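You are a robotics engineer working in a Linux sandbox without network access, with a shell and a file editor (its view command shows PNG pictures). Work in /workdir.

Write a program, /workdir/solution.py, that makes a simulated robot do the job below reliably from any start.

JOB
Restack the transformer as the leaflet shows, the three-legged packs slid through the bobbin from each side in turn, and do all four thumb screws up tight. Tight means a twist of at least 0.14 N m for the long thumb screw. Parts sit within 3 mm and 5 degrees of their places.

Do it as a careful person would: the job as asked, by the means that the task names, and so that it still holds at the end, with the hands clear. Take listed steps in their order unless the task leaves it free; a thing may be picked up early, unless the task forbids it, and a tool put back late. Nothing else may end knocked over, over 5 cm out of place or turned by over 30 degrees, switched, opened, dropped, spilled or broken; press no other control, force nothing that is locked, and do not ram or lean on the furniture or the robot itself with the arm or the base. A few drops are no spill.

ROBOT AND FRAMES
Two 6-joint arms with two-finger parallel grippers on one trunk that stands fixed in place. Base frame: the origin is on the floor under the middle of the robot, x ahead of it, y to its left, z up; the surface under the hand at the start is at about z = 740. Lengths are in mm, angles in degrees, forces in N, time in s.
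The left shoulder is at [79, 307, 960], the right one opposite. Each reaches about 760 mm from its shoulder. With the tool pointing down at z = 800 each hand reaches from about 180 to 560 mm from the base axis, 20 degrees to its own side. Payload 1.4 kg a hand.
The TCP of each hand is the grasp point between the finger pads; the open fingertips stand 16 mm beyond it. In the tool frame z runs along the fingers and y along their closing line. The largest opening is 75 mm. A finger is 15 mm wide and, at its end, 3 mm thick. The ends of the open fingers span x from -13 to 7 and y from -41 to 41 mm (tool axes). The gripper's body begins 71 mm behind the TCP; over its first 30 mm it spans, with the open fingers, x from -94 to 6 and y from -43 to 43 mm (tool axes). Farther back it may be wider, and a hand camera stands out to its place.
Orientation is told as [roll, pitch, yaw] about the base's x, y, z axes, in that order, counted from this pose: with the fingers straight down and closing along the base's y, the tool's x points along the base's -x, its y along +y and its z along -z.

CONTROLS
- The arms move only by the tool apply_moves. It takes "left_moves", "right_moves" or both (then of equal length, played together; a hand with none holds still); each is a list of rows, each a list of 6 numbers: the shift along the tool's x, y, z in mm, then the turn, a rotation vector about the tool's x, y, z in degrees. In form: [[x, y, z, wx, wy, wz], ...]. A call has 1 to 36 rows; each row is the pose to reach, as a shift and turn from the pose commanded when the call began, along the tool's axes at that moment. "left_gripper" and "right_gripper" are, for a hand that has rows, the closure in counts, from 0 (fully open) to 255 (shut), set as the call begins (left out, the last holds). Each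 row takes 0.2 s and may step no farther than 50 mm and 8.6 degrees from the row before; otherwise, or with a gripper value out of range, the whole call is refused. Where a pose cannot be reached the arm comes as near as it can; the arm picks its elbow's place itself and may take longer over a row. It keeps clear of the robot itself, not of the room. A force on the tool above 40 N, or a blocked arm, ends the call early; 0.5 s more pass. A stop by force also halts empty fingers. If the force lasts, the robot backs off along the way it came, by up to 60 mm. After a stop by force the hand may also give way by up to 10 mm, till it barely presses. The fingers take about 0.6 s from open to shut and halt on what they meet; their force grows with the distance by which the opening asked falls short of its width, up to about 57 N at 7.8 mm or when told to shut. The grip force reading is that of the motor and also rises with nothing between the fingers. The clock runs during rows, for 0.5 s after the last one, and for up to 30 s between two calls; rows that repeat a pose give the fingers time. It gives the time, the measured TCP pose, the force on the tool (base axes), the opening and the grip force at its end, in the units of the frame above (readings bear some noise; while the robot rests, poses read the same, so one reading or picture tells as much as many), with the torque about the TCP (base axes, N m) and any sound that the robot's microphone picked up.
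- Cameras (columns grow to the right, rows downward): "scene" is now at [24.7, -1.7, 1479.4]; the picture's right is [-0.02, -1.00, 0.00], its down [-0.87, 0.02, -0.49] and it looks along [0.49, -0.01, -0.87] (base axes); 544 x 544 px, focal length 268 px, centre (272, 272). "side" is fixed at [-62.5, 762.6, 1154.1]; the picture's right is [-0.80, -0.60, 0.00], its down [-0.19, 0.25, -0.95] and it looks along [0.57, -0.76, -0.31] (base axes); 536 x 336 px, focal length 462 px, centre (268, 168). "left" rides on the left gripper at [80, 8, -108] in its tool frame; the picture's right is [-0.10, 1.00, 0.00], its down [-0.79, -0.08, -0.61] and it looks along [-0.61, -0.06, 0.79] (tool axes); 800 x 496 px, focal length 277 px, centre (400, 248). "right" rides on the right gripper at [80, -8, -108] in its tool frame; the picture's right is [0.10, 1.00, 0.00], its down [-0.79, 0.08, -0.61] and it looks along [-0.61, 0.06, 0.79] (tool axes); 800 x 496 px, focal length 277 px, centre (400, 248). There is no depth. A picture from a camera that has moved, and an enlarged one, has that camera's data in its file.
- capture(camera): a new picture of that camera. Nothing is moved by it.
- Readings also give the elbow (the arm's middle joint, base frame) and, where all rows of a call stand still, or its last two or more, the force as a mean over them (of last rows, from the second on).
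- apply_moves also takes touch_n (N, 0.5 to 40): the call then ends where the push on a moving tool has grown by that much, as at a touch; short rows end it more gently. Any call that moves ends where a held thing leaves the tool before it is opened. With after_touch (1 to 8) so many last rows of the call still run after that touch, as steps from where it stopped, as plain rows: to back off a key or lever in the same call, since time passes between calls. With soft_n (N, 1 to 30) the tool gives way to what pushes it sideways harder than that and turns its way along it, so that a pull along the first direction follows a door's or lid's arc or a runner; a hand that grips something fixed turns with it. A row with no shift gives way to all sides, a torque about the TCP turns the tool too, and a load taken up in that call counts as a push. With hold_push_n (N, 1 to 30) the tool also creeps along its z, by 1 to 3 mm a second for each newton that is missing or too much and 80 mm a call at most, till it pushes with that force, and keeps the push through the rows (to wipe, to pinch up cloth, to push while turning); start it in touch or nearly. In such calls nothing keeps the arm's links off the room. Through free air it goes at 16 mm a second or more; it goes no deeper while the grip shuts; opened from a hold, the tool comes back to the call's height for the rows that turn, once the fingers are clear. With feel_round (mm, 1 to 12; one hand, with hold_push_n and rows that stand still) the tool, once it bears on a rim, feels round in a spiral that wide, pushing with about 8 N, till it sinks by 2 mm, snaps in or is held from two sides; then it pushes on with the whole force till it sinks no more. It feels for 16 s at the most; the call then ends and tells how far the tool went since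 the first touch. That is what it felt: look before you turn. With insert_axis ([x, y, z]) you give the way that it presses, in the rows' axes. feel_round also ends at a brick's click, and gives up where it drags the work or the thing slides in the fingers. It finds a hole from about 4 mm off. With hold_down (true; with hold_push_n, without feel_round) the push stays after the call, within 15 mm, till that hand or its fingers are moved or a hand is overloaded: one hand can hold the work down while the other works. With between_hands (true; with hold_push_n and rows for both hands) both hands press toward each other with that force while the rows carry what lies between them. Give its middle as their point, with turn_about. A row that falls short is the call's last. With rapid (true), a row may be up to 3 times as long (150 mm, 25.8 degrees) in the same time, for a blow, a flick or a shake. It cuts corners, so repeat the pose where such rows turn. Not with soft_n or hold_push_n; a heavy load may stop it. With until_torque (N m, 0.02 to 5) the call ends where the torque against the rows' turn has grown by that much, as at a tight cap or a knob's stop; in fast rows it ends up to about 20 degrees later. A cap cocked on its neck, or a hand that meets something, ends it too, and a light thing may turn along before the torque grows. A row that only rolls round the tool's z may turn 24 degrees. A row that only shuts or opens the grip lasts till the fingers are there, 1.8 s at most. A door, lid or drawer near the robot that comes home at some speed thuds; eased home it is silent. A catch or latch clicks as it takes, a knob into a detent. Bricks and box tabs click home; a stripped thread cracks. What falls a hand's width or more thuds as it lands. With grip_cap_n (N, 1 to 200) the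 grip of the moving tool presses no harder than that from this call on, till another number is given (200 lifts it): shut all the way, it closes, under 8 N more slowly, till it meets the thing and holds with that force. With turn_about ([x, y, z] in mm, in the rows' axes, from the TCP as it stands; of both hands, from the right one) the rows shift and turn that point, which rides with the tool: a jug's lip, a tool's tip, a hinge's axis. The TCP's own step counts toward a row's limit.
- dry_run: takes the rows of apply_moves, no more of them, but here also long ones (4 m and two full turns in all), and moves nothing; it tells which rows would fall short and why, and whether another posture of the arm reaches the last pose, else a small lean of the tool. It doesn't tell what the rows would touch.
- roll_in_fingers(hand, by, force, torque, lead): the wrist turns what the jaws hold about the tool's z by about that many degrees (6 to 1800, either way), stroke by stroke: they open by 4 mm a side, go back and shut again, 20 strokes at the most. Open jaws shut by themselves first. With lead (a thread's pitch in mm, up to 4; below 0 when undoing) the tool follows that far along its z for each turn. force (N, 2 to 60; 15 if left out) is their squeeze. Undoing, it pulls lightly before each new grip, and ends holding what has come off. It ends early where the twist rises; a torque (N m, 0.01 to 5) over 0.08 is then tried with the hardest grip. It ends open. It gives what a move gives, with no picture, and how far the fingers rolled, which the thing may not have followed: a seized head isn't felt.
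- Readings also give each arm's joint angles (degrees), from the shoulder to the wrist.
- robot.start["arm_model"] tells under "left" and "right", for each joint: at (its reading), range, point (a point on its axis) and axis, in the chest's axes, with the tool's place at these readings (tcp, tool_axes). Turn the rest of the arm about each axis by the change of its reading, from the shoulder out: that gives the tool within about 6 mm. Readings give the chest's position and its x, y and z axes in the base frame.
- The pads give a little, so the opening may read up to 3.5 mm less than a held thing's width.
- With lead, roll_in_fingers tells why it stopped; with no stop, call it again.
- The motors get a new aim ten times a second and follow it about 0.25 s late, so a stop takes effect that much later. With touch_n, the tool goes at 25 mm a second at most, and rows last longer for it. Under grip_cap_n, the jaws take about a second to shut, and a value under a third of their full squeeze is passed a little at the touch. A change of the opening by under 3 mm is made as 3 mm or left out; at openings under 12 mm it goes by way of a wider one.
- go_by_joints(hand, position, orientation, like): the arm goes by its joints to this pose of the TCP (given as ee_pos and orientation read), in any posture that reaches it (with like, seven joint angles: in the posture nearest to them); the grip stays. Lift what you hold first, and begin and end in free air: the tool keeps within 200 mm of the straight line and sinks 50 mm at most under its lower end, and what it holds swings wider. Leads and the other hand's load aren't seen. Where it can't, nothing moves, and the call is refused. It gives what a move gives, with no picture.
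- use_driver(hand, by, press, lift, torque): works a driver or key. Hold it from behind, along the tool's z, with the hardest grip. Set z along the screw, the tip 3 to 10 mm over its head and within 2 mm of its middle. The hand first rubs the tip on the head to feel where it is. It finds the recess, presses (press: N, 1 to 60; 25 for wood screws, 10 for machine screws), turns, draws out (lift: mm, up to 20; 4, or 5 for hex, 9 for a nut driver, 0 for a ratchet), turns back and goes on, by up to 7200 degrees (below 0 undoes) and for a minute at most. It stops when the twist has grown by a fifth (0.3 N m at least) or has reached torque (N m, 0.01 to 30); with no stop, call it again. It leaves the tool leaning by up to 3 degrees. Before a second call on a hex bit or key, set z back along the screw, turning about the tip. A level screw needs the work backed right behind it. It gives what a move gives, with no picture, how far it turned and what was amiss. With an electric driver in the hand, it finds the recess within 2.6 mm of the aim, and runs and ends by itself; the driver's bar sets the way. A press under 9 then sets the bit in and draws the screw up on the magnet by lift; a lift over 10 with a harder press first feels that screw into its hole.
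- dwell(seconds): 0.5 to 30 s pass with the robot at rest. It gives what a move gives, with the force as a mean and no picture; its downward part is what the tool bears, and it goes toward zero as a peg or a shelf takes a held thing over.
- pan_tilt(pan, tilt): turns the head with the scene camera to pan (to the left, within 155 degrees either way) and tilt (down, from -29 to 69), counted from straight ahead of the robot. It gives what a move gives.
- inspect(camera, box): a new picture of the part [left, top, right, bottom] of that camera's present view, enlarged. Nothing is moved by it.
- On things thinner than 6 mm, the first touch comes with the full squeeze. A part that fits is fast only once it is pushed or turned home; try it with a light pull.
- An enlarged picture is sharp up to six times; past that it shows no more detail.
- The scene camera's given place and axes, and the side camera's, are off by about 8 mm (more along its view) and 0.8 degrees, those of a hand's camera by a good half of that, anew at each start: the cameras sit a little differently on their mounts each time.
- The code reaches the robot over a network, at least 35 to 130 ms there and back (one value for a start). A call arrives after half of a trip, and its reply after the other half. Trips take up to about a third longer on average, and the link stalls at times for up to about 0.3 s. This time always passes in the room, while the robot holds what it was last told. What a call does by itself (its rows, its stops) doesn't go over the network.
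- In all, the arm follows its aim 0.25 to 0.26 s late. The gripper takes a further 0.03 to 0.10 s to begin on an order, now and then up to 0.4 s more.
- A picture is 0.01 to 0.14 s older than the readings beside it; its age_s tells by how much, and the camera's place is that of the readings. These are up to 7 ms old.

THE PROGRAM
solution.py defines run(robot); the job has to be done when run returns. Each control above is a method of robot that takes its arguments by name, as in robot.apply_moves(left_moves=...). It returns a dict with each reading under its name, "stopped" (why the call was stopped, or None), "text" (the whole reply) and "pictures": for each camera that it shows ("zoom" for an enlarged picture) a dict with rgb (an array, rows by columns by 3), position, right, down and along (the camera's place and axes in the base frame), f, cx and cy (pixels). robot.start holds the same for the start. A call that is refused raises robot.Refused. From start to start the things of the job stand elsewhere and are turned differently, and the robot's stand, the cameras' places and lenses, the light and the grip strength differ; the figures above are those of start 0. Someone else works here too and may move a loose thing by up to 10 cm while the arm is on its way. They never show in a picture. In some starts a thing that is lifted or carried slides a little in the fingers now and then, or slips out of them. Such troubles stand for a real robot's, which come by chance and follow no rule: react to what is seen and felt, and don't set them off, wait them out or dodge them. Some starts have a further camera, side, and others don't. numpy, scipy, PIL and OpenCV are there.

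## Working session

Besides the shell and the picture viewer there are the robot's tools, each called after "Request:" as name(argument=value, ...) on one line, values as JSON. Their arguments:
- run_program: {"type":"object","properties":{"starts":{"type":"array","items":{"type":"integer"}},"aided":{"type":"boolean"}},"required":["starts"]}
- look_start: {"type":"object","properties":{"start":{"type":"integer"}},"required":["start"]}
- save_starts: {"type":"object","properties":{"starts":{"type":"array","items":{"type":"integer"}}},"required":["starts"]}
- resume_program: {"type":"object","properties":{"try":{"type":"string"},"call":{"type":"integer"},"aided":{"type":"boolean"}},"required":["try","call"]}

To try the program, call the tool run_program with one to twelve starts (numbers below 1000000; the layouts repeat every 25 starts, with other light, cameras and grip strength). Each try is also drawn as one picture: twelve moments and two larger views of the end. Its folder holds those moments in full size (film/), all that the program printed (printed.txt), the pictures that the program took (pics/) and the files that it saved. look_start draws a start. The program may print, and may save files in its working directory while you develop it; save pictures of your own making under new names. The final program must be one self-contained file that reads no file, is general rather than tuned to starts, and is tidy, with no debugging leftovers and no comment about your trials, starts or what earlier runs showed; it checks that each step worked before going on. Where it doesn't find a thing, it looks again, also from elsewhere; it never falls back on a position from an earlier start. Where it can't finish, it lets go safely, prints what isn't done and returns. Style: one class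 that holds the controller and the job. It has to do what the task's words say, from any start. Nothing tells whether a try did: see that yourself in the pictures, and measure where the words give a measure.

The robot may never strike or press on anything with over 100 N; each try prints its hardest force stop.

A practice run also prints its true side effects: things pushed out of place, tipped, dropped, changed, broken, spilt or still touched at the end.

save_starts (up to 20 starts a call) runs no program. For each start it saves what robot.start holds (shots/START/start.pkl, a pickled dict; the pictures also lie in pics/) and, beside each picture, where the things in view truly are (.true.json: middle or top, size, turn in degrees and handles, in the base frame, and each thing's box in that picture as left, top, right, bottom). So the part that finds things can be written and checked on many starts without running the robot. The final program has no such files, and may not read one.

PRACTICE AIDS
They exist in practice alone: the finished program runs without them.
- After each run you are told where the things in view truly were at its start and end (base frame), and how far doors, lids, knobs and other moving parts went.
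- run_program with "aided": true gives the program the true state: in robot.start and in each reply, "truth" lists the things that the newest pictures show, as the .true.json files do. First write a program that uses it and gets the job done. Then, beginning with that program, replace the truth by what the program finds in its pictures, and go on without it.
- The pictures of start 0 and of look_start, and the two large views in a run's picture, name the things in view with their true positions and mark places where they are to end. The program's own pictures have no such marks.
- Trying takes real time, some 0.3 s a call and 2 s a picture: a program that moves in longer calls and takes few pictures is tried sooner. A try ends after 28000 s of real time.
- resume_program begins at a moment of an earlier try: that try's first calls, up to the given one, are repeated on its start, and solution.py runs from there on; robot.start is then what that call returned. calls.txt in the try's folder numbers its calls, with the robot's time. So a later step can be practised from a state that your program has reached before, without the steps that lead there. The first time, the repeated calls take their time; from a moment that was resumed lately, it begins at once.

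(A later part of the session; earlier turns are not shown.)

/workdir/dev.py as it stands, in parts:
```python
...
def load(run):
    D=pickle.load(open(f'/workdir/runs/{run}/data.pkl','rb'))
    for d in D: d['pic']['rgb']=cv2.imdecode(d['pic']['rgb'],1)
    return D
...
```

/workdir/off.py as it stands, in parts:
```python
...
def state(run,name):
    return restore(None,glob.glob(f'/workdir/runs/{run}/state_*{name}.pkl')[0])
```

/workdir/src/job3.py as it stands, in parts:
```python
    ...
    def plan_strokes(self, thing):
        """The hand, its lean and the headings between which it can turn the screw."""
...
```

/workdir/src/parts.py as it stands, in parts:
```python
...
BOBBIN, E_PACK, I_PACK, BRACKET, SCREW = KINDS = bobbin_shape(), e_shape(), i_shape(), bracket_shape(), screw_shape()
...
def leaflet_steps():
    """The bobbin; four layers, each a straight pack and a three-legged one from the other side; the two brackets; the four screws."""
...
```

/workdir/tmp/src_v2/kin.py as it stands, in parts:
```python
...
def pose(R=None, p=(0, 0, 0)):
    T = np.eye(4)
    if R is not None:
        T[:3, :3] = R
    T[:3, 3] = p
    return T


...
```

```bash
cd /workdir && sed -n 251,480p src/job2.py; cat src/job3.py
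```

```text
            fit = max(fit, self.fit_foot(view, 14), key=lambda item: item["match"])
        log('  work', hand, round(fit["match"], 2), fit.get("count"), twist(fit["T"], ORIGIN))  #D
        if fit["match"] > 0.3 and np.linalg.norm(fit["T"][:3, 3]) > 1.2:
            self.anchor(hand, view, fit["T"])
            fit = self.fit_foot(view, 4)
            log('   again', round(fit["match"], 2), fit.get("count"), twist(fit["T"], ORIGIN))  #D
        if fit["match"] < 0.42:
            keep(self, view, 'nofoot')  #D
            raise RuntimeError("the foot doesn't show in the %s hand's picture" % hand)
        self.anchor(hand, view, fit["T"])
        return view

    def sight_load(self, radius):
        """Measures where the held part is over the work; a screw is seen by the other hand, since its head hides it from above."""
        thing, hand = self.held, self.held["hand"]
        if thing["kind"] is SCREW:
            views = self.two_views(OTHER[hand])
            pivots = [self.tool_pose(hand) @ T for T in pivoted(thing["grip"], 18 if radius > 5 else 6)]
            T = self.fit_screw(thing, views, pivots, radius + 4)
            if T is None:
                raise RuntimeError("the screw doesn't show in the fingers")
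            log('  grip', twist(inv(self.tool_pose(hand)) @ T, thing["grip"]))  #D
            thing["grip"] = inv(self.tool_pose(hand)) @ T
        else:
            views = [self.sight_work(hand, radius)]
            self.measure_grip(views[0])
        for view in views:  #D
            keep(self, view, 'work')  #D
        return views

    def measure_placed(self, thing, views, radius=2.0):
        """Measures where a part lies on its level in the stack; tells whether it shows there."""
        kind, T = thing["kind"], thing["T"]
        views = [crop(view, T[:3, 3], 80, self.known_solids(thing)) for view in views]
        starts = [shifted(T, (x, y, 0)) for x, y in ((0, 0), (1.2, 0), (-1.2, 0), (0, 1.5), (0, -1.5))] + search(kind, [T], views[0], radius, True, 0.3)
        fits = [refine(kind, start, views, (radius, radius, 0.01, 0.01, 0.01, 1.5 * radius), T, (1, 0.6, 0.4, 0.3)) for start in starts]
        fit = max(fits, key=evidence)
        log('  placed', kind["name"], round(fit["match"], 2), fit["count"], twist(fit["T"], thing["goal"])[[0, 1, 5]])  #D
        if fit["match"] > 0.35:
            thing["T"] = fit["T"]
        return fit["match"] > 0.35

    def is_at(self, goal, tolerance):
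        """Whether the held part rests within the tolerance of a pose."""
        thing = self.held
        miss = self.miss(thing["hand"], goal @ inv(thing["grip"]), move(thing["grip"], thing["kind"]["marks"]))
        log('  at', twist(self.pose_of(thing), goal), miss, truths(self.pose_of(thing)[:3, 3], 4))  #D
        return bool((miss < tolerance).all())

    def bring(self, goal, run_up, tolerance, tries=4):
        """Brings the held part to a pose by the readings."""
        thing = self.held
        return self.approach(thing["hand"], goal @ inv(thing["grip"]), run_up, tolerance, move(thing["grip"], thing["kind"]["marks"]), tries)

    def steer(self, goal, run_up, tolerance, rounds=4):
        """Brings the held part to a pose, checked by pictures; tells whether it rests there."""
        for _ in range(rounds):
            self.bring(goal, run_up, tolerance)
            self.sight_load(3)
            if self.is_at(goal, tolerance):
                return True
        return False

    def carry(self, *goals, **options):
        self.glide(self.held["hand"], *[goal @ inv(self.held["grip"]) for goal in goals], **options)

    def side_step(self, point, outward):
        """A run-up from above and from one side, by which the play in the first joint of the holding arm is taken up."""
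        shoulder = move(inv(self.foot_pose()), [60, 300 * SIDE[self.held["hand"]], 0])
        across = unit(np.cross([0, 0, 1], point - shoulder))
        return 5 * np.copysign(1, across @ outward) * across + [0, 0, 3]

    def seat_bobbin(self, goal, entry):
        """Lowers the bobbin into the frame; from the frame's rim it is lifted and aimed anew."""
        for _ in range(6):
            self.steer(shifted(goal, entry), self.side_step(goal[:3, 3], (1, 0, 0)), (0.55, 0.55, 1.2), 3)
            self.carry(lifted(goal, 6), step=2.5)
            if self.pose_of(self.held)[2, 3] < goal[2, 3] + 8:
                self.carry(lifted(goal, 0.8), step=2.5)
                self.sight_load(3)
                if self.is_at(goal, 2.5):
                    return
        raise RuntimeError("the bobbin doesn't go into the frame")

    def enter_bobbin(self, goal, outward):
        """Feeds the first millimetres of a three-legged pack into the bobbin, swaying till its legs pass the flange."""
        self.steer(shifted(goal, 35 * outward), 5 * outward + [0, 0, 0.5], (0.9, 1.6, 0.75), 3)
        sways = ((32.4, 0), (31.7, 1.4), (31, -1.4), (30.3, 1.4), (29.6, -1.4), (29, 0), (28, 0))
        self.carry(*[shifted(goal, depth * outward + [x, 0, 0]) for depth, x in sways], step=1.5)
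        self.sight_load(3)
        return self.is_at(shifted(goal, 28 * outward), (1.8, 2.2, 1.6))

    def slide_in(self, goal, outward):
        """Slides a three-legged pack through the bobbin, clear of the layer below, in short moves."""
        hand, level = self.held["hand"], lifted(goal, 1.2)
        if not any(self.enter_bobbin(level, outward) for _ in range(5)):
            raise RuntimeError("a three-legged pack doesn't enter the bobbin")
        for depth in (20, 12, 4):
            station = shifted(level, depth * outward)
            self.carry(station, step=2.5)
            if not self.is_at(station, (2.5, 3.5, 2.5)):
                raise RuntimeError("a three-legged pack sticks in the bobbin")
            self.learn(hand, station @ inv(self.held["grip"]))
        self.sight_load(3)
        if not self.steer(lifted(goal, 0.9), 3.5 * outward, (0.7, 0.8, 1.0), 2) and not self.is_at(goal, (1.5, 2.5, 2.5)):
            raise RuntimeError("a three-legged pack doesn't go all the way in")

    def lay_on_stack(self, goal, outward):
        """Brings a straight pack or a bracket over its place and up to the bobbin's flange; sets it right if it is then seen askew."""
        thing, hand, near = self.held, self.held["hand"], shifted(goal, 0.6 * outward + [0, 0, 1.0])
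        run_up, tolerance = 3 * outward + [0, 0, 2.5], (0.55, 1.0, 0.9)
        self.steer(near, run_up, tolerance, 3)
        for _ in range(5):
            if not self.is_at(near, (1.2, 2.0, 1.6)):
                raise RuntimeError("a %s doesn't come to its place" % thing["kind"]["name"])
            self.carry(shifted(goal, -1.2 * outward + [0, 0, 0.8]), step=0.7)
            if not self.measure_placed(thing, self.leave(goal), 4):
                break
            if (np.abs(twist(thing["T"], goal)[[0, 1, 5]]) < (1.1, 2.2, 2.5)).all():
                return
            self.grasp(hand, thing, thing["T"] @ inv(thing["grip"]), thing["width"], thing["width"] + 8)
            if not self.held:
                break
            self.bring(near, run_up, tolerance)
            self.sight_work(hand, 3)
            self.bring(near, run_up, tolerance)
        thing["placed"] = False
        raise RuntimeError("a %s doesn't lie in its place" % thing["kind"]["name"])

    def let_go(self):
        thing = self.held
        thing["T"] = self.pose_of(thing)
        self.held, self.retreat = None, None
        self.jaws(thing["hand"], thing["width"] + 8, 3)
        self.withdraw(thing["hand"], 25)

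    def leave(self, goal):
        """Lets the part go in its place; gives a view of it from above that."""
        thing = self.held
        self.let_go()
        thing.update(placed=True, goal=goal, T=pose(turn("z", rotvec(thing["T"] @ inv(goal))[2]) @ goal[:3, :3], (*thing["T"][:2, 3], goal[2, 3])))
        view = self.sight_work(thing["hand"], 4)
        keep(self, view, 'left')  #D
        log('  TRUTH', truths(goal[:3, 3], 16))  #D
        return [view]

    def place(self, step, goal):
        """Puts the held part in its place."""
        thing, hand, outward = self.held, self.held["hand"], step["outward"]
        entry = shifted(goal, step["entry"])
        self.travel(hand, shifted(entry, 5 * outward + [0, 0, 18]) @ inv(thing["grip"]), 12)
        self.sight_load(8)
        self.steer(shifted(entry, 3 * outward + [0, 0, 3]), 4 * outward + [0, 0, 3], 2.0, 1)
        self.retreat = shifted(entry, 4 * outward) @ inv(thing["grip"])
        if thing["kind"] is BOBBIN:
            self.seat_bobbin(goal, step["entry"])
            self.measure_placed(thing, self.leave(goal))
        elif thing["kind"] is E_PACK:
            self.slide_in(goal, outward)
            self.measure_placed(thing, self.leave(goal))
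        else:
            self.lay_on_stack(goal, outward)

    def lay_down(self, goal):
        """Lays the held part on the board."""
        thing, hand = self.held, self.held["hand"]
        self.travel(hand, lifted(goal, 22) @ inv(thing["grip"]), 12)
        view = self.picture(hand, np.vstack([FOOT["points"], move(self.pose_of(thing), thing["kind"]["points"])]), 10)
        fit = self.fit_foot(view, 8)
        if fit["match"] > 0.5:
            self.anchor(hand, view, fit["T"])
        self.measure_grip(view)
        self.bring(lifted(goal, 8), (0, 0, 6), 1.5, 2)
        self.carry(lifted(goal, 0.5), step=2.5)
        self.let_go()

    def recover(self):
        """After a mishap: backs the hands off, lays down what is still held and looks round anew."""
        thing = self.held
        if thing:
            hand = thing["hand"]
            self.resume_step(hand)
            self.jaws(hand, 0, 2)
            if not self.has_width(hand, thing["width"]):
                self.things, self.held = [t for t in self.things if t is not thing], None
                self.jaws(hand, thing["width"] + 8, 3)
            elif self.retreat is not None:
                self.glide(hand, self.retreat, step=3)
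        self.retreat = None
        for hand in SIDE:
            if self.tool_pose(hand)[2, 3] < 110:
                self.withdraw(hand)
        if self.held:
            hand = thing["hand"]
            thing["match"] = 0.0
            self.measure_grip(self.picture(hand, move(self.pose_of(thing), thing["kind"]["points"]), 15))
            goal = self.goal_for(self.step_aside(thing, thing["kind"]["rests"]))
            if goal is None:
                raise RuntimeError("there is no place to lay a %s down" % thing["kind"]["name"])
            self.lay_down(goal)
        self.survey()

    def do_step(self, step):
        """Puts a part of the step's kind in its place, anew after a mishap."""
        mishap = False
        for _ in range(14):
            try:
                if mishap:
                    self.recover()
                mishap = False
                thing, move_, plan = self.choose(step)
                log('STEP' if move_ is step else 'ASIDE', step["kind"]["name"], plan["hand"], round(plan["cost"], 1), twist(thing["T"], ORIGIN), self.joints_for(plan["hand"], plan["pick"]).round(), self.joints_for(plan["hand"], plan["goal"] @ inv(thing["T"]) @ plan["pick"]).round())  #D
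                plan = self.pick(thing, move_, plan)
                if plan and move_ is not step:
                    self.lay_down(plan["goal"])
                elif plan:
                    return self.put_screw(plan["goal"]) if step["kind"] is SCREW else self.place(step, plan["goal"])
            except RuntimeError as trouble:
                log('TROUBLE', trouble, truths())  #D
                mishap = True
        raise RuntimeError("a %s could not be put in its place" % step["kind"]["name"])

    # ------------------------------------------------------------ squaring the stack
    def square_stack(self):
        """Presses the packs from both sides till their faces are flush with the frame's."""
        options = []
        for hand in SIDE:
            world = self.surroundings()
            for pitch in range(-48, 1, 8):
                R = tool(0, pitch)[:3, :3]
                T = pose(R, [0, 0, -4 - ((FINGERTIP - PAD) @ R.T)[:, 2].min()] - R @ PAD)
                q = self.joints_for(hand, np.array([T, lifted(T, 55)]))
                if reserve(q).min() > 4 and self.room_at(hand, hand_bulk(70), T, world, 6) > 2:
                    options.append((strain(q).sum() + abs(pitch) / 40, hand, T))
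        _, hand, T = min(options, key=lambda option: option[0])
        log('SQUARE', hand, self.joints_for(hand, T).round(), twist(T, ORIGIN))  #D
        self.park(OTHER[hand])
        self.travel(hand, lifted(T, 55))
        self.jaws(hand, 70)
        self.sight_work(hand, 8)
        self.approach(hand, lifted(T, 40), (0, 0, 6), 1.5, tries=2)
        self.sight_work(hand, 3)
        self.approach(hand, T, (0, 0, 6), 0.7, tries=3)
        width = self.jaws(hand, 0, 8, grip_cap_n=25)
        log('  squeezed', width, self.reply[hand + "_grip_force"], truths([0, 0, 16], 36))  #D
        self.jaws(hand, 70, 3)
        self.glide(hand, lifted(T, 55), step=10)
        self.things, self.work = [t for t in self.things if not t["kind"]["rails"]], STACK
        view = self.sight_work(hand, 5)
        self.measure_placed(next(t for t in self.things if t["kind"] is BOBBIN), [view])

    # ------------------------------------------------------------ putting the screws in
    def post_watcher(self, hand, hole):
        """Sets the hand's camera where it sees over the hole, across the scene camera's line of sight."""
        other = OTHER[hand]
        points = np.array([(*hole[:2], z) for z in range(37, 100, 6)] + [(x, y, PLATE_Z + 1) for x in (-47, 47) for y in (-67, 67)])
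        blockers = self.known_solids(self.held) + self.arm_solids(other, self.tool_pose(other)) + self.arm_solids(other, lifted(self.tool_pose(other), -25))
        ahead = unit((hole - self.scene_pose[:3, 3])[:2])

        def cost(direction, q):
            return strain(q) + 1 / (1.02 - (unit(direction[:2]) @ ahead) ** 2) + 10 * (direction[2] + 0.62) ** 2

        T = self.viewpoint(hand, points, cost, (190, 240, 310), blockers, 35, (22, 30, 38, 48))
        if T is None:
            raise RuntimeError("the %s hand's camera can't get a view of the stack" % hand)
        log('  post', hand, (T @ self.mount(hand))[:3, 3].round(), self.joints_for(hand, T).round())  #D
        self.travel(hand, T, 25)

    def two_views(self, hand):
        """The work as the hand's camera and the scene camera see it."""
        view = self.picture("scene", np.array([(0, 0, 30.0)]))
        fit = refine(self.work, ORIGIN, [crop(view, ORIGIN[:3, 3], 130, self.part_solids())], (2, 2, 0.3, 0.05, 0.05, 0.5), None, (3, 2, 1.2, 0.8, 0.6))
        log('  scene', round(fit["match"], 2), fit["count"], twist(fit["T"], ORIGIN))  #D
        view["T"] = inv(fit["T"]) @ view["T"]
        return [self.sight_work(hand, 8), view]

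    def fit_screw(self, thing, views, guesses, radius):
        """The screw's pose near the guesses, as the views show it, or None."""
        middle = guesses[len(guesses) // 2]
        views = [crop(view, move(middle, (0, 0, -25)), 55 + radius, self.known_solids(thing)) for view in views]
        starts = [middle] + [T for first, second in (views, views[::-1]) for start in search(SCREW, guesses, first, radius, keep=3)
                             for T in search(SCREW, [start], second, radius, keep=1)]
        spread = (radius, radius, radius, 6, 6, 0.1)
        fit = max((refine(SCREW, T, views, spread, middle, (2.5, 1.6, 1.0, 0.6, 0.4, 0.3)) for T in starts), key=evidence)
        fit = polish(SCREW, fit, views, spread, middle)
        log('  screw', round(fit["match"], 2), fit["count"], move(fit["T"], (0, 0, -60)), rotvec(fit["T"] @ inv(pose(turn("z", bearing(fit["T"][:3, 0])))))[:2], 'centre', move(fit["T"], (0, 0, -27)), truths(move(fit["T"], (0, 0, -27)), 14))  #D
        return fit["T"] if fit["match"] > 0.45 and fit["count"] > 40 else None

    def aim_over(self, goal, views):
        """The screw's goal moved half way to where the bracket's hole is seen."""
        bracket = next(t for t in self.things if t["kind"] is BRACKET and t["placed"] and t["goal"][1, 3] * goal[1, 3] > 0)
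        if not self.measure_placed(bracket, views, 3):
            raise RuntimeError("a bracket doesn't lie in its place")
        holes = move(bracket["T"], [(x, 0, 0) for x in (HOLE_X, -HOLE_X)])[:, :2] - goal[:2, 3]
        return shifted(goal, np.r_[min(holes, key=np.linalg.norm) / 2, 0])

    def put_screw(self, goal):
        """Lowers the held screw into its hole and lets it drop; from the hole's rim it is lifted and aimed anew."""
        thing, hand = self.held, self.held["hand"]
        self.travel(hand, lifted(goal, 46) @ inv(thing["grip"]), 12)
        self.post_watcher(OTHER[hand], goal[:3, 3])
        for _ in range(4):
            aim = self.aim_over(goal, self.sight_load(8))
            self.retreat = lifted(aim, 30) @ inv(thing["grip"])
            run_up = self.side_step(goal[:3, 3], (goal[0, 3], 0, 0))
            if not (self.steer(lifted(aim, 31), run_up, 2.5, 2) and self.steer(lifted(aim, 22.5), run_up, (0.85, 0.85, 1.6), 4)):
                continue
            for station in (lifted(aim, 13), lifted(goal, 6.5), goal):
                self.carry(station, step=1.5)
                if not self.is_at(station, (4, 4, 2.2)):
                    break
            if self.pose_of(thing)[2, 3] < goal[2, 3] + 10:
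                break
            self.carry(lifted(self.pose_of(thing), 12), step=3)
        else:
            raise RuntimeError("a screw doesn't go into its hole")
        self.let_go()
        views = self.two_views(OTHER[hand])
        T = self.fit_screw(thing, views, [pose(None, (*goal[:2, 3], z)) for z in (60, 68, 76)], 8)
        thing["T"] = thing["T"] if T is None else T  #D
        for view in views:  #D
            keep(self, view, 'left')  #D
        if T is None or np.linalg.norm(move(T, (0, 0, 32 - T[2, 3]))[:2] - goal[:2, 3]) > 3:
            raise RuntimeError("a screw doesn't stand in its hole")
        thing.update(placed=True, goal=goal, T=T)

    # ------------------------------------------------------------ doing up the screws
    def head_grip(self, head, yaw, pitch):
        """The tool's pose with the pads on a standing screw's head."""
        R = tool(yaw, pitch)[:3, :3]
        return pose(R, head + [0, 0, -4 - ((FINGERTIP - PAD) @ R.T)[:, 2].min()] - R @ PAD)

    def plan_strokes(self, thing):
        """The hand, its lean and the headings between which it can turn the screw."""
        world, best = self.surroundings(without=thing), None
        head, yaws = np.r_[thing["goal"][:2, 3], SEATED_Z], np.arange(170, -171, -5.0)
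        for hand in SIDE:
            for pitch in (-15, -24, -33, -42):
                poses = np.array([self.head_grip(head, yaw, pitch) for yaw in yaws])
                able = np.minimum(reserve(self.joints_for(hand, poses)), reserve(self.joints_for(hand, lifted(poses, 14)))) > 7
                run = []
                for yaw, T, ok in zip(yaws, poses, able):
                    run = run + [yaw] if ok and self.room_at(hand, hand_bulk(28), T, world, 4) > 1.5 else []
                    merit = len(run) * 5 + pitch
                    if len(run) > 6 and (best is None or merit > best[0]):
                        best = merit, hand, pitch, run
        if best is None:
            raise RuntimeError("no hand can turn a screw")
        middle, half = np.mean(best[3]), min(best[3][0] - best[3][-1], 200) / 2
        return best[1], best[2], middle + half, middle - half

    def circle(self, hand, head, pitch, start, end, sink=0.0, step=7.5, still=0, **options):
        """Turns the hand about the screw's axis; tells whether it went all the way."""
        shares = np.linspace(0, 1, int(abs(end - start) / step) + 2)
        poses = [self.head_grip(head - [0, 0, sink * share], start + share * (end - start), pitch) for share in shares[1:]]
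        return self.follow(hand, np.array([self.joints(hand)] * still + list(self.joints_for(hand, np.array(poses)))), **options)
```

```bash
cd /workdir && ls runs; for r in 016 017 018 019 020 021; do echo $r; tail -n 40 runs/${r}_start0/log.txt | grep '^\[' | tail -n 1 | cut -c1-100; grep CHECKPOINT runs/${r}_start0/log.txt | cut -c1-70; done; cat lg.sh; cat off.py; cat t30.py
```

```text
002_start0
003_start0
004_start0
004_start2
004_start3
004_start4
005_start0
005_start10
005_start8
006_start0
007_start4
007_start8
008_start25
008_start26
008_start27
008_start28
008_start29
008_start30
008_start31
008_start32
008_start33
008_start34
008_start35
008_start36
009_start0
010_start0
011_start0
012_start0
013_start0
014_start0
014_start1
014_start2
015_start0
015_start1
016_start0
017_start0
018_start0
019_start0
020_start0
021_start0
016
[ 596 c 197 t 280 cpu  18] CHECKPOINT step4
[  90 c  73 t 120 cpu   3] CHECKPOINT step0
[ 172 c  97 t 151 cpu   6] CHECKPOINT step1
[ 273 c 127 t 189 cpu  10] CHECKPOINT step2
[ 456 c 162 t 233 cpu  14] CHECKPOINT step3
[ 596 c 197 t 280 cpu  18] CHECKPOINT step4
017
[1213 c 397 t 496 cpu  18] Traceback (most recent call last):
[ 514 c 219 t 302 cpu   3] CHECKPOINT step5
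[ 693 c 274 t 363 cpu   8] CHECKPOINT step6
[ 893 c 311 t 403 cpu  11] CHECKPOINT step7
[1213 c 397 t 496 cpu  18] CHECKPOINT step8
018
[2589 c1031 t1740 cpu 155] Traceback (most recent call last):
[ 232 c 293 t 384 cpu   2] CHECKPOINT step7
[ 363 c 323 t 424 cpu   5] CHECKPOINT step8
[ 410 c 335 t 441 cpu   7] CHECKPOINT square
[ 754 c 410 t 554 cpu  19] CHECKPOINT step9
019
[1431 c 584 t 730 cpu  26] Traceback (most recent call last):
[ 371 c 372 t 489 cpu   4] CHECKPOINT step9
[ 508 c 402 t 529 cpu   7] CHECKPOINT step10
020
[1384 c 655 t1046 cpu 169] Traceback (most recent call last):
[ 731 c 493 t 736 cpu  29] CHECKPOINT step11
[1065 c 577 t 889 cpu  60] CHECKPOINT step12
021
[ 467 c 526 t 715 cpu  29] Traceback (most recent call last):
[ 169 c 445 t 597 cpu  10] CHECKPOINT step11
#!/bin/bash
# usage: lg.sh RUN [grep-pattern] : compact log
grep -v "^ \|Trace\|^<" /workdir/runs/$1/log.txt | sed 's/np.float64//g; s/array//g; s/ cpu *[0-9]*\]/]/; s/  */ /g' | grep -E "${2:-.}" | cut -c1-${W:-170}
# offline helper: loads the built program's definitions and a saved state
import os,sys
os.chdir('/workdir/tmp')
exec(open('/workdir/dev.py').read())
for _f in ('job','job2','job3'):
    pass
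exec(compile(''.join(open(f'/workdir/src/{f}.py').read() for f in ('job','job2','job3','devtail') if os.path.exists(f'/workdir/src/{f}.py')),'jobs','exec'))
_LOG=sys.stdout
def keep(*a,**k): pass
def trace(*a,**k): pass
def state(run,name):
    return restore(None,glob.glob(f'/workdir/runs/{run}/state_*{name}.pkl')[0])
exec(open('/workdir/off.py').read())
job=state('019_start0','step10')
steps=leaflet_steps()
def put(job,hand,T):
    q=job.joints_for(hand,T); P=forward(hand,q); job.play[hand]=0
    job.reply[hand+'_ee_pos']=P[:3,3]; job.reply[hand+'_orientation']=Rot.from_matrix(P[:3,:3]@DOWN).as_euler('xyz',degrees=True)
for k in range(11,15):
    step=steps[k]; t0=time.time()
    if not job.loose(step['kind']): break
    t,mv,p=job.choose(step)
    G=p['goal']@inv(t['T'])@p['pick']
    print(k,mv is step,p['hand'],round(p['cost'],1),round(time.time()-t0,1),'z axis',G[:3,2],'x',G[:3,0])
    if mv is not step:
        t['T']=p['goal']; t,mv,p=job.choose(step); G=p['goal']@inv(t['T'])@p['pick']
    h=p['hand']; t.update(hand=h,grip=inv(p['pick'])@t['T'],width=18); job.held=t; job.reply[h+'_opening']=16
    put(job,h,lifted(G,46)); t0=time.time()
    o=OTHER[h]; put(job,o,inv(job.foot_pose()) @ tool(20 * SIDE[o], 0, 0, [250, 520 * SIDE[o], 1000]))
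    job.travel=lambda hand,T,m: (print('   route',len(job.route(hand,job.joints_for(hand,T),m))),put(job,hand,T))
    job.post_watcher(o,p['goal'][:3,3]); print('  ',G[:3,2],job.joints_for(h,G).round())
    job.held=None
    t.update(placed=True,goal=p['goal'],T=pose(None,(*p['goal'][:2,3],60)))
    for o in SIDE: put(job,o,inv(job.foot_pose()) @ tool(20 * SIDE[o], 0, 0, [250, 520 * SIDE[o], 1000]))
```

```bash
cd /workdir && ./lg.sh 021 | cut -c1-200 | sed -n 1,110p
```

```text
grep: /workdir/runs/021/log.txt: No such file or directory
```

```bash
cd /workdir && ./lg.sh 021_start0 | sed -n 1,120p
```

```text
[ 1 c 402 t 529] options [(7.9), (6.3)]
[ 4 c 402 t 529] options [(7.9), (6.3), (6.9), (3.8), (7.5)]
[ 4 c 402 t 529] ASIDE thumb screw right 2.8 [ 124.25 -50.29 -12.73 101.54 12.39 -134.09] [27. 68. 53. 18. 97. 12.] [ 44. 37. 121. -27. 76. -8.]
[ 13 c 405 t 536] fixture 0.73 32 [ 0.84 0. 1.56 -0.01 -0.02 0. ]
[ 14 c 405 t 536] look thumb screw 0.7 54 [-0.75 1.07 1.2 -1.49 2.12 1.26]
[ 18 c 407 t 538] look thumb screw 0.76 56 [-2.16 -0.11 -1.19 -0.38 -0.69 1.86]
[ 21 c 408 t 540] at pick [-0. -1.2 -0.51 -0.24 0.52 -0.14]
[ 26 c 409 t 542] gripped 16.4 57.1
[ 33 c 411 t 544] grip 0.64 39 [-1.08 0. 0.63 0.04 1.43 -0.08]
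[ 45 c 413 t 548] grip 0.61 37 [ 0.04 0. 0.14 0. -0.16 0. ]
[ 56 c 417 t 554] options [(7.8), (1.0)]
[ 56 c 417 t 554] STEP thumb screw left 1.0 [-126.2 28.89 -12.46 83.17 48.05 -95.9 ] [-46. 46. 90. 46. 83. 73.] [-27. 41. 117. -52. 107. 3.]
[ 73 c 421 t 565] fixture 0.58 176 [-0.84 -1.44 0.22 -0.02 -0. -0.05]
[ 73 c 421 t 565] look thumb screw 0.79 140 [ 1.65 0.47 2.32 1.56 -0.87 0.37]
[ 77 c 423 t 567] look thumb screw 0.73 141 [-0.22 -0.37 -0.33 0.94 -0.53 -0.05]
[ 80 c 424 t 569] at pick [ 1.06 -0.28 0.67 -0.08 -0.51 0.05]
[ 85 c 425 t 571] gripped 16.4 57.1
[ 90 c 427 t 572] grip 0.6 120 [ 1.36 0.09 -1.73 0.11 -3.66 -0.53]
[ 106 c 428 t 579] post right [ -22. -257. 238.] [ 19. 11. 106. 29. 59. -90.]
[ 118 c 430 t 584] scene 0.57 248 [-0.05 -0.55 0.02 0. 0.01 -0.25]
[ 119 c 431 t 584] work right 0.64 269 [ 0.29 -0.33 -1.56 -0.43 -0.09 -0.03]
[ 119 c 431 t 584] again 0.64 269 [-0. -0. -0.05 -0.1 -0.03 -0.01]
[ 119 c 431 t 584] screw 0.6 194 [ 26.81 -20.83 57.31] [1.06 1.56] centre [ 27.71 -21.44 90.29] ['long 27 -22 91 y119 t2']
[ 119 c 431 t 584] grip [ 1.47 1.3 2.63 0.05 1.19 -0.16]
[ 119 c 431 t 584] placed bracket 0.49 338 [0.23 0.68 0.3 ]
[ 128 c 434 t 588] scene 0.57 244 [-0.07 -0.51 0.02 -0. 0.01 -0.26]
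[ 129 c 435 t 588] work right 0.65 271 [ 0.05 -0.58 -0.57 -0.15 -0.01 0.07]
[ 130 c 435 t 588] screw 0.6 200 [ 27.74 -20.86 47.1 ] [ 0.61 -0.31] centre [ 27.56 -21.21 80.1 ] ['long 27 -21 81 y120 t1']
[ 130 c 435 t 588] grip [-0.3 -1.11 0.33 -0.14 0.11 0.57]
[ 130 c 435 t 588] at [-0.21 -0.05 0.1 0.61 -0.32 0.33] [0.12 0.58 0.1 ] []
[ 136 c 437 t 590] scene 0.58 239 [-0.06 -0.52 0.02 0. 0.01 -0.27]
[ 137 c 438 t 590] work right 0.65 271 [ 0.19 0.07 0.22 0.03 0.03 -0.04]
[ 137 c 438 t 590] screw 0.61 199 [ 27.74 -20.65 37.75] [ 0.55 -0.15] centre [ 27.65 -20.97 70.74] ['long 27 -21 71 y119 t1']
[ 137 c 438 t 590] grip [-0.1 -0.17 -0.19 -0.08 0.12 0.34]
[ 137 c 438 t 590] at [-0.03 0.21 -0.76 0.55 -0.15 -0.01] [0.13 0.79 0.76] []
[ 144 c 439 t 592] at [ 0.23 -0.12 -1.63 0.1 0.08 -0.28] [0.17 0.05 1.63] []
[ 152 c 440 t 594] at [ 0.52 -0.4 0.3 0.09 -0.03 0.15] [0.55 0.33 0.3 ] []
[ 161 c 441 t 595] at [ 0.42 0.06 -0.89 -0.18 0.17 -0.25] [0.29 0.13 0.89] []
[ 168 c 444 t 597] scene 0.59 239 [-0.05 -0.55 0.02 -0. 0.01 -0.25]
[ 169 c 445 t 597] work right 0.61 263 [-0.51 0.07 0.02 -0.02 -0.04 0.03]
[ 169 c 445 t 597] screw 0.55 135 [ 28.96 -21.27 -2.72] [ 0.48 -0.63] centre [ 28.6 -21.55 30.28] ['long 28 -22 32 y119 t0']
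[ 169 c 445 t 597] CHECKPOINT step11
[ 170 c 445 t 597] options [(5.8), (9.7)]
[ 170 c 445 t 597] STEP thumb screw right 5.8 [ 139.07 -126.4 -12.4 84.28 30.81 -118.04] [ 16. 74. 38. 36. 76. -18.] [ 24. 61. 55. 57. 52. 103.]
[ 186 c 448 t 609] fixture 0.59 71 [-0.68 1.08 -1.5 0. 0.04 0.03]
[ 186 c 448 t 609] look thumb screw 0.54 140 [ 0.35 -0.23 -1.68 -0.48 0.16 -1.81]
[ 196 c 451 t 616] fixture 0.45 91 [-0.03 0.4 1.06 -0.03 -0.01 0.02]
[ 200 c 453 t 618] fixture 0.6 61 [ 0.77 -0.78 -0.73 -0. 0. 0.01]
[ 203 c 454 t 619] at pick [-0.54 -0.01 -0.47 0.08 0.18 -0.05]
[ 207 c 455 t 621] gripped 16.0 57.1
[ 213 c 457 t 623] grip 0.64 45 [1.19 1. 0.48 0.1 0.85 0. ]
[ 228 c 458 t 631] post left [-95. 146. 164.] [ -7. 48. 80. 29. 138. -42.]
[ 237 c 460 t 634] scene 0.58 269 [-0.09 -0.51 0.02 0. 0.01 -0.08]
[ 238 c 461 t 634] work left 0.53 361 [-0.96 0.41 -4.58 0.18 0.13 -0.46]
[ 239 c 461 t 634] again 0.56 328 [ 0.04 -0.07 -0.09 -0.02 0.01 -0.06]
[ 239 c 461 t 634] screw 0.49 231 [-30.33 21.15 62.44] [ 0.88 -0.27] centre [-30.48 20.64 95.44] ['long -30 21 94 y-90 t1']
[ 239 c 461 t 634] grip [-1.07 -0.98 -2.12 -0.29 0.97 -0.2 ]
[ 239 c 461 t 634] placed bracket 0.42 259 [-0.7 -1.55 0.23]
[ 246 c 463 t 637] scene 0.59 262 [-0.12 -0.55 0.02 0. 0.01 -0.1 ]
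[ 247 c 464 t 637] work left 0.57 320 [ 0.86 -0.89 0.24 0.33 0.01 0.31]
[ 248 c 464 t 637] again 0.57 321 [ 0. -0.02 -0.01 0.01 -0.04 0.04]
[ 248 c 464 t 637] screw 0.52 233 [-29.15 21.44 48.35] [0.01 0.97] centre [-28.59 21.43 81.35] ['long -29 21 81 y-90 t1']
[ 248 c 464 t 637] grip [0.62 0.83 0.76 0.83 0.17 0.58]
[ 248 c 464 t 637] at [-0.28 0.41 1.35 0.01 0.97 -0.03] [1.3 0.42 1.35] []
[ 255 c 466 t 640] scene 0.59 256 [-0.08 -0.56 0.03 -0. 0.01 -0.05]
[ 256 c 467 t 640] work left 0.57 320 [ 0.01 -0.03 0.1 0.02 -0. -0.02]
[ 257 c 467 t 640] screw 0.55 231 [-28.15 21.1 36.81] [-0.03 0.16] centre [-28.06 21.11 69.81] ['long -28 21 69 y-89 t1']
[ 257 c 467 t 640] grip [-0.24 -0.04 0.43 0.01 0.17 0.01]
[ 257 c 467 t 640] at [-0.14 0.11 -1.69 -0.03 0.16 0.17] [0.3 0.09 1.69] []
[ 264 c 469 t 642] scene 0.59 262 [-0.09 -0.56 0.02 0. 0.01 -0.08]
[ 266 c 470 t 642] work left 0.57 320 [-0. -0.01 -0.01 0.01 -0. -0. ]
[ 266 c 470 t 642] screw 0.51 231 [-27.77 21.08 38.78] [-0.13 0.32] centre [-27.58 21.16 71.78] ['long -28 21 71 y-90 t1']
[ 266 c 470 t 642] grip [ 0.07 0.57 -0.16 0.16 -0.06 0.11]
[ 266 c 470 t 642] at [ 0.42 0.2 0.28 -0.13 0.32 -0.13] [0.19 0.11 0.28] []
[ 280 c 471 t 645] at [-1.19 3. 5.56 2.27 0.61 0.11] [1.83 5.37 5.61] []
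[ 288 c 473 t 647] scene 0.58 261 [-0.11 -0.56 0.02 -0. 0.01 -0.1 ]
[ 289 c 474 t 647] work left 0.56 321 [-0.05 0.02 -0.03 -0.01 -0.08 0.02]
[ 290 c 474 t 647] screw 0.54 226 [-27.44 21.91 43.6 ] [0.39 0.46] centre [-27.17 21.69 76.59] ['long -28 21 76 y-90 t1']
[ 290 c 474 t 647] grip [-3.01 0.89 -0.54 0.28 -1.75 0.18]
[ 290 c 474 t 647] placed bracket 0.51 290 [-1.93 1.36 0.06]
[ 297 c 476 t 650] scene 0.58 262 [-0.13 -0.52 0.02 -0. 0.01 -0.13]
[ 298 c 477 t 650] work left 0.55 326 [ 0.02 -0.1 -0.03 -0.02 0.01 -0.07]
[ 299 c 477 t 650] screw 0.46 231 [-29.09 25.22 49.86] [-0.07 -0.73] centre [-29.51 25.27 82.86] ['long -30 25 82 y-90 t1']
[ 299 c 477 t 650] grip [ 3.15 -1.25 0.31 -0.49 -0.35 -0.37]
[ 299 c 477 t 650] at [-1.39 2.78 2.85 -0.07 -0.73 -0.14] [0.86 2.73 2.86] []
[ 304 c 479 t 652] scene 0.59 263 [-0.12 -0.52 0.02 -0. 0.01 -0.11]
[ 306 c 480 t 652] work left 0.55 326 [-0.2 -0.01 0.18 0.07 0.11 0.11]
[ 306 c 480 t 652] screw 0.53 233 [-26.53 21.19 44.15] [-0.2 -0.04] centre [-26.55 21.3 77.15] ['long -27 21 78 y-90 t1']
[ 306 c 480 t 652] grip [-1.15 0.63 1.07 0.17 0.05 0.12]
[ 306 c 480 t 652] at [ 1.9 -1.12 -2.85 -0.2 -0.04 0.18] [1.94 1.33 2.85] []
[ 309 c 481 t 652] scene 0.59 263 [-0.12 -0.56 0.02 0. 0.01 -0.1 ]
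[ 311 c 482 t 652] work left 0.55 325 [ 0.01 -0.01 0.01 -0.03 -0. -0.04]
[ 311 c 482 t 652] screw 0.52 231 [-26.58 21.34 45.3 ] [ 0.08 -0.49] centre [-26.87 21.29 78.3 ] ['long -27 21 78 y-90 t1']
[ 311 c 482 t 652] grip [ 0.69 -0.53 -0.92 -0.41 0.15 -0.3 ]
[ 311 c 482 t 652] placed bracket 0.52 294 [-2. 1.39 0.03]
[ 317 c 484 t 655] scene 0.58 262 [-0.13 -0.52 0.02 -0. 0.01 -0.13]
[ 319 c 485 t 655] work left 0.55 326 [ 0.02 -0.06 0.04 -0.01 0.01 -0.07]
[ 319 c 485 t 655] screw 0.52 236 [-29.02 22.29 45.16] [-0.37 -0.1 ] centre [-29.08 22.5 78.16] ['long -29 22 79 y-90 t0']
[ 319 c 485 t 655] grip [-0.53 -0.28 1.14 -0.09 -0.35 -0.07]
[ 319 c 485 t 655] at [-0.62 0.14 -1.84 -0.37 -0.1 -0.03] [0.55 0.25 1.84] []
[ 325 c 487 t 658] scene 0.59 249 [-0.04 -0.55 0.03 -0. 0. 0.01]
[ 326 c 488 t 658] work left 0.55 325 [-0.03 0.06 0. 0.04 -0.02 0.08]
[ 327 c 488 t 658] screw 0.54 232 [-28.66 22.08 39.1 ] [0.2 0.56] centre [-28.34 21.97 72.1 ] ['long -29 22 72 y-90 t0']
[ 327 c 488 t 658] grip [ 0.7 0.41 -1.1 0.21 0.42 0.16]
[ 327 c 488 t 658] at [ 0.43 -0.66 0.6 0.2 0.56 -0.15] [0.16 0.52 0.6 ] []
[ 344 c 489 t 660] at [-2.12 4.21 5.32 1.74 0.55 0.39] [2.7 6.03 5.35] []
[ 354 c 491 t 662] scene 0.63 246 [-0.01 -0.56 0.04 -0. 0. 0. ]
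[ 356 c 492 t 662] work left 0.56 326 [ 0.08 -0.06 -0.05 -0.08 0.01 -0.14]
[ 356 c 492 t 662] screw 0.48 244 [-32.18 28.56 43.04] [ 1.5 -0.28] centre [-32.34 27.7 76.03] ['long -32 27 75 y-89 t1']
[ 356 c 492 t 662] grip [-0.59 -1.28 1.28 -0.41 -0.45 -0.33]
[ 356 c 492 t 662] placed bracket 0.3 224 [-2.48 -1.77 0.67]
[ 356 c 492 t 662] TROUBLE a bracket doesn't lie in its place ['woun 0 0 17 y90 t0', 'stra 0 22 4 y-90 t0', 'thre 0 -5 4 y-90 t0', 'stra 0 -22 12 y-90 t0', 'thre 0 5 12 y
[ 365 c 496 t 666] grip 0.59 42 [ 1.04 0.33 0.76 -0.01 4.94 0.17]
[ 382 c 498 t 674] grip 0.58 36 [-0.17 -0.1 0.03 -0.03 0.06 -0.02]
[ 412 c 513 t 689] survey 0.6391622662078539 [-0.64 -0.15 -0.02 -0.05 -0.02 -0.1 ]
[ 412 c 513 t 689] refit thumb screw 1.0 0.66 [-2.24 0.19 -0.17 2.47 -1.4 0.16]
[ 413 c 513 t 689] refit thumb screw 1.0 0.57 [ 0.1 -0.06 -0.16 1.11 0.04 -2.64]
[ 414 c 513 t 689] options [(1.2)]
[ 414 c 513 t 689] STEP thumb screw left 1.2 [-127.12 29.92 -12.56 87.86 36.55 -82.86] [-49. 49. 87. 49. 75. 70.] [-24. 29. 133. -50. 109. 6.]
[ 424 c 516 t 697] fixture 0.56 177 [-1.41 -0.05 0.19 -0.01 0.01 -0.03]
```

```bash
cd /workdir && cat > t36.py <<'EOF'
exec(open('/workdir/off.py').read())
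job=state('019_start0','step10')
job.things=[t for t in job.things if t['kind'] is not SCREW]
steps=leaflet_steps()
for s in steps[11:]:
    job.things.append(dict(kind=SCREW,placed=True,goal=s['poses'][0],T=pose(None,(*s['poses'][0][:2,3],60))))
for fx,fy in ((510,30),(510,-20),(510,130),(460,-20),(410,-70),(410,30),(410,130)):
    job.foot_guess=pose(None,(fx,fy,774)); job.errors[:6]=0
    t0=time.time()
    print(fx,fy,[job.plan_strokes(t) for t in job.things[-4:]],round(time.time()-t0,1))
EOF
python3 t36.py | sed 's/np.float64//g'; python3 - <<'EOF'
import pickle,glob
d,s=pickle.load(open(glob.glob('/workdir/runs/021_start0/state_*step11.pkl')[0],'rb'))
print(d['reply']['text'][:1500]); print([t for t in s['last_truth'] if 'long' in t['name']][:1])
EOF
```

```text
510 30 [('left', -42, (30.0), (-95.0)), ('left', -15, (70.0), (-130.0)), ('left', -42, (45.0), (-100.0)), ('left', -33, (45.0), (-115.0))] 0.9
510 -20 [('right', -42, (95.0), (-40.0)), ('left', -24, (40.0), (-110.0)), ('left', -42, (30.0), (-95.0)), ('right', -15, (125.0), (-65.0))] 0.8
510 130 [('left', -24, (55.0), (-100.0)), ('left', -15, (77.5), (-122.5)), ('left', -15, (75.0), (-110.0)), ('left', -15, (72.5), (-127.5))] 0.8
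460 -20 [('right', -15, (120.0), (-60.0)), ('left', -15, (57.5), (-142.5)), ('left', -33, (40.0), (-110.0)), ('right', -15, (137.5), (-62.5))] 1.2
410 -70 [('right', -15, (130.0), (-70.0)), ('left', -15, (52.5), (-147.5)), ('right', -15, (135.0), (-65.0)), ('right', -15, (132.5), (-67.5))] 1.3
410 30 [('left', -15, (62.5), (-137.5)), ('left', -15, (62.5), (-137.5)), ('left', -15, (65.0), (-135.0)), ('left', -15, (57.5), (-142.5))] 1.5
410 130 [('left', -15, (72.5), (-127.5)), ('left', -15, (72.5), (-127.5)), ('left', -15, (77.5), (-122.5)), ('left', -15, (67.5), (-132.5))] 1.1
clock: 597.8
left_ee_pos: [537.0, 13.2, 880.4]
left_orientation: [-8.1, -76.4, -36.2]
left_wrist_force: [0.5, -0.2, -2.0]
left_torque: [-0.02, -0.04, 0.03]
left_opening: 26.1
left_grip_force: 0.1
left_joint angles: [25.9, 36.4, 0.0, 117.2, -49.4, 71.9, -2.5]
left_elbow: [219.1, 222.9, 1171.9]
right_ee_pos: [463.6, -105.1, 962.5]
right_orientation: [-37.8, -25.2, 128.2]
right_wrist_force: [0.0, 0.7, -0.1]
right_torque: [-0.05, 0.01, -0.05]
right_opening: 26.1
right_grip_force: 0.2
right_joint angles: [19.7, 10.5, 0.0, 106.5, 29.5, 59.1, -90.2]
right_elbow: [123.9, -276.9, 1220.1]
left joints allow a turn about the tool's z of: [110.0, -120.0]
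chest position: [-0.1, -0.0, 960.0]
chest axes: [[1.0, 0.0, 0.0], [0.0, 1.0, 0.0], [0.0, 0.0, 1.0]]
head pan, tilt: [0.1, 57.9]
[{'name': 'long thumb screw', 'centre': [669.0, -81.0, 753.0], 'size': [18.0, 18.0, 66.0], 'yaw': 0.0, 'tilt': 69, 'foot_top_z': [731.0, 775.0]}]
```

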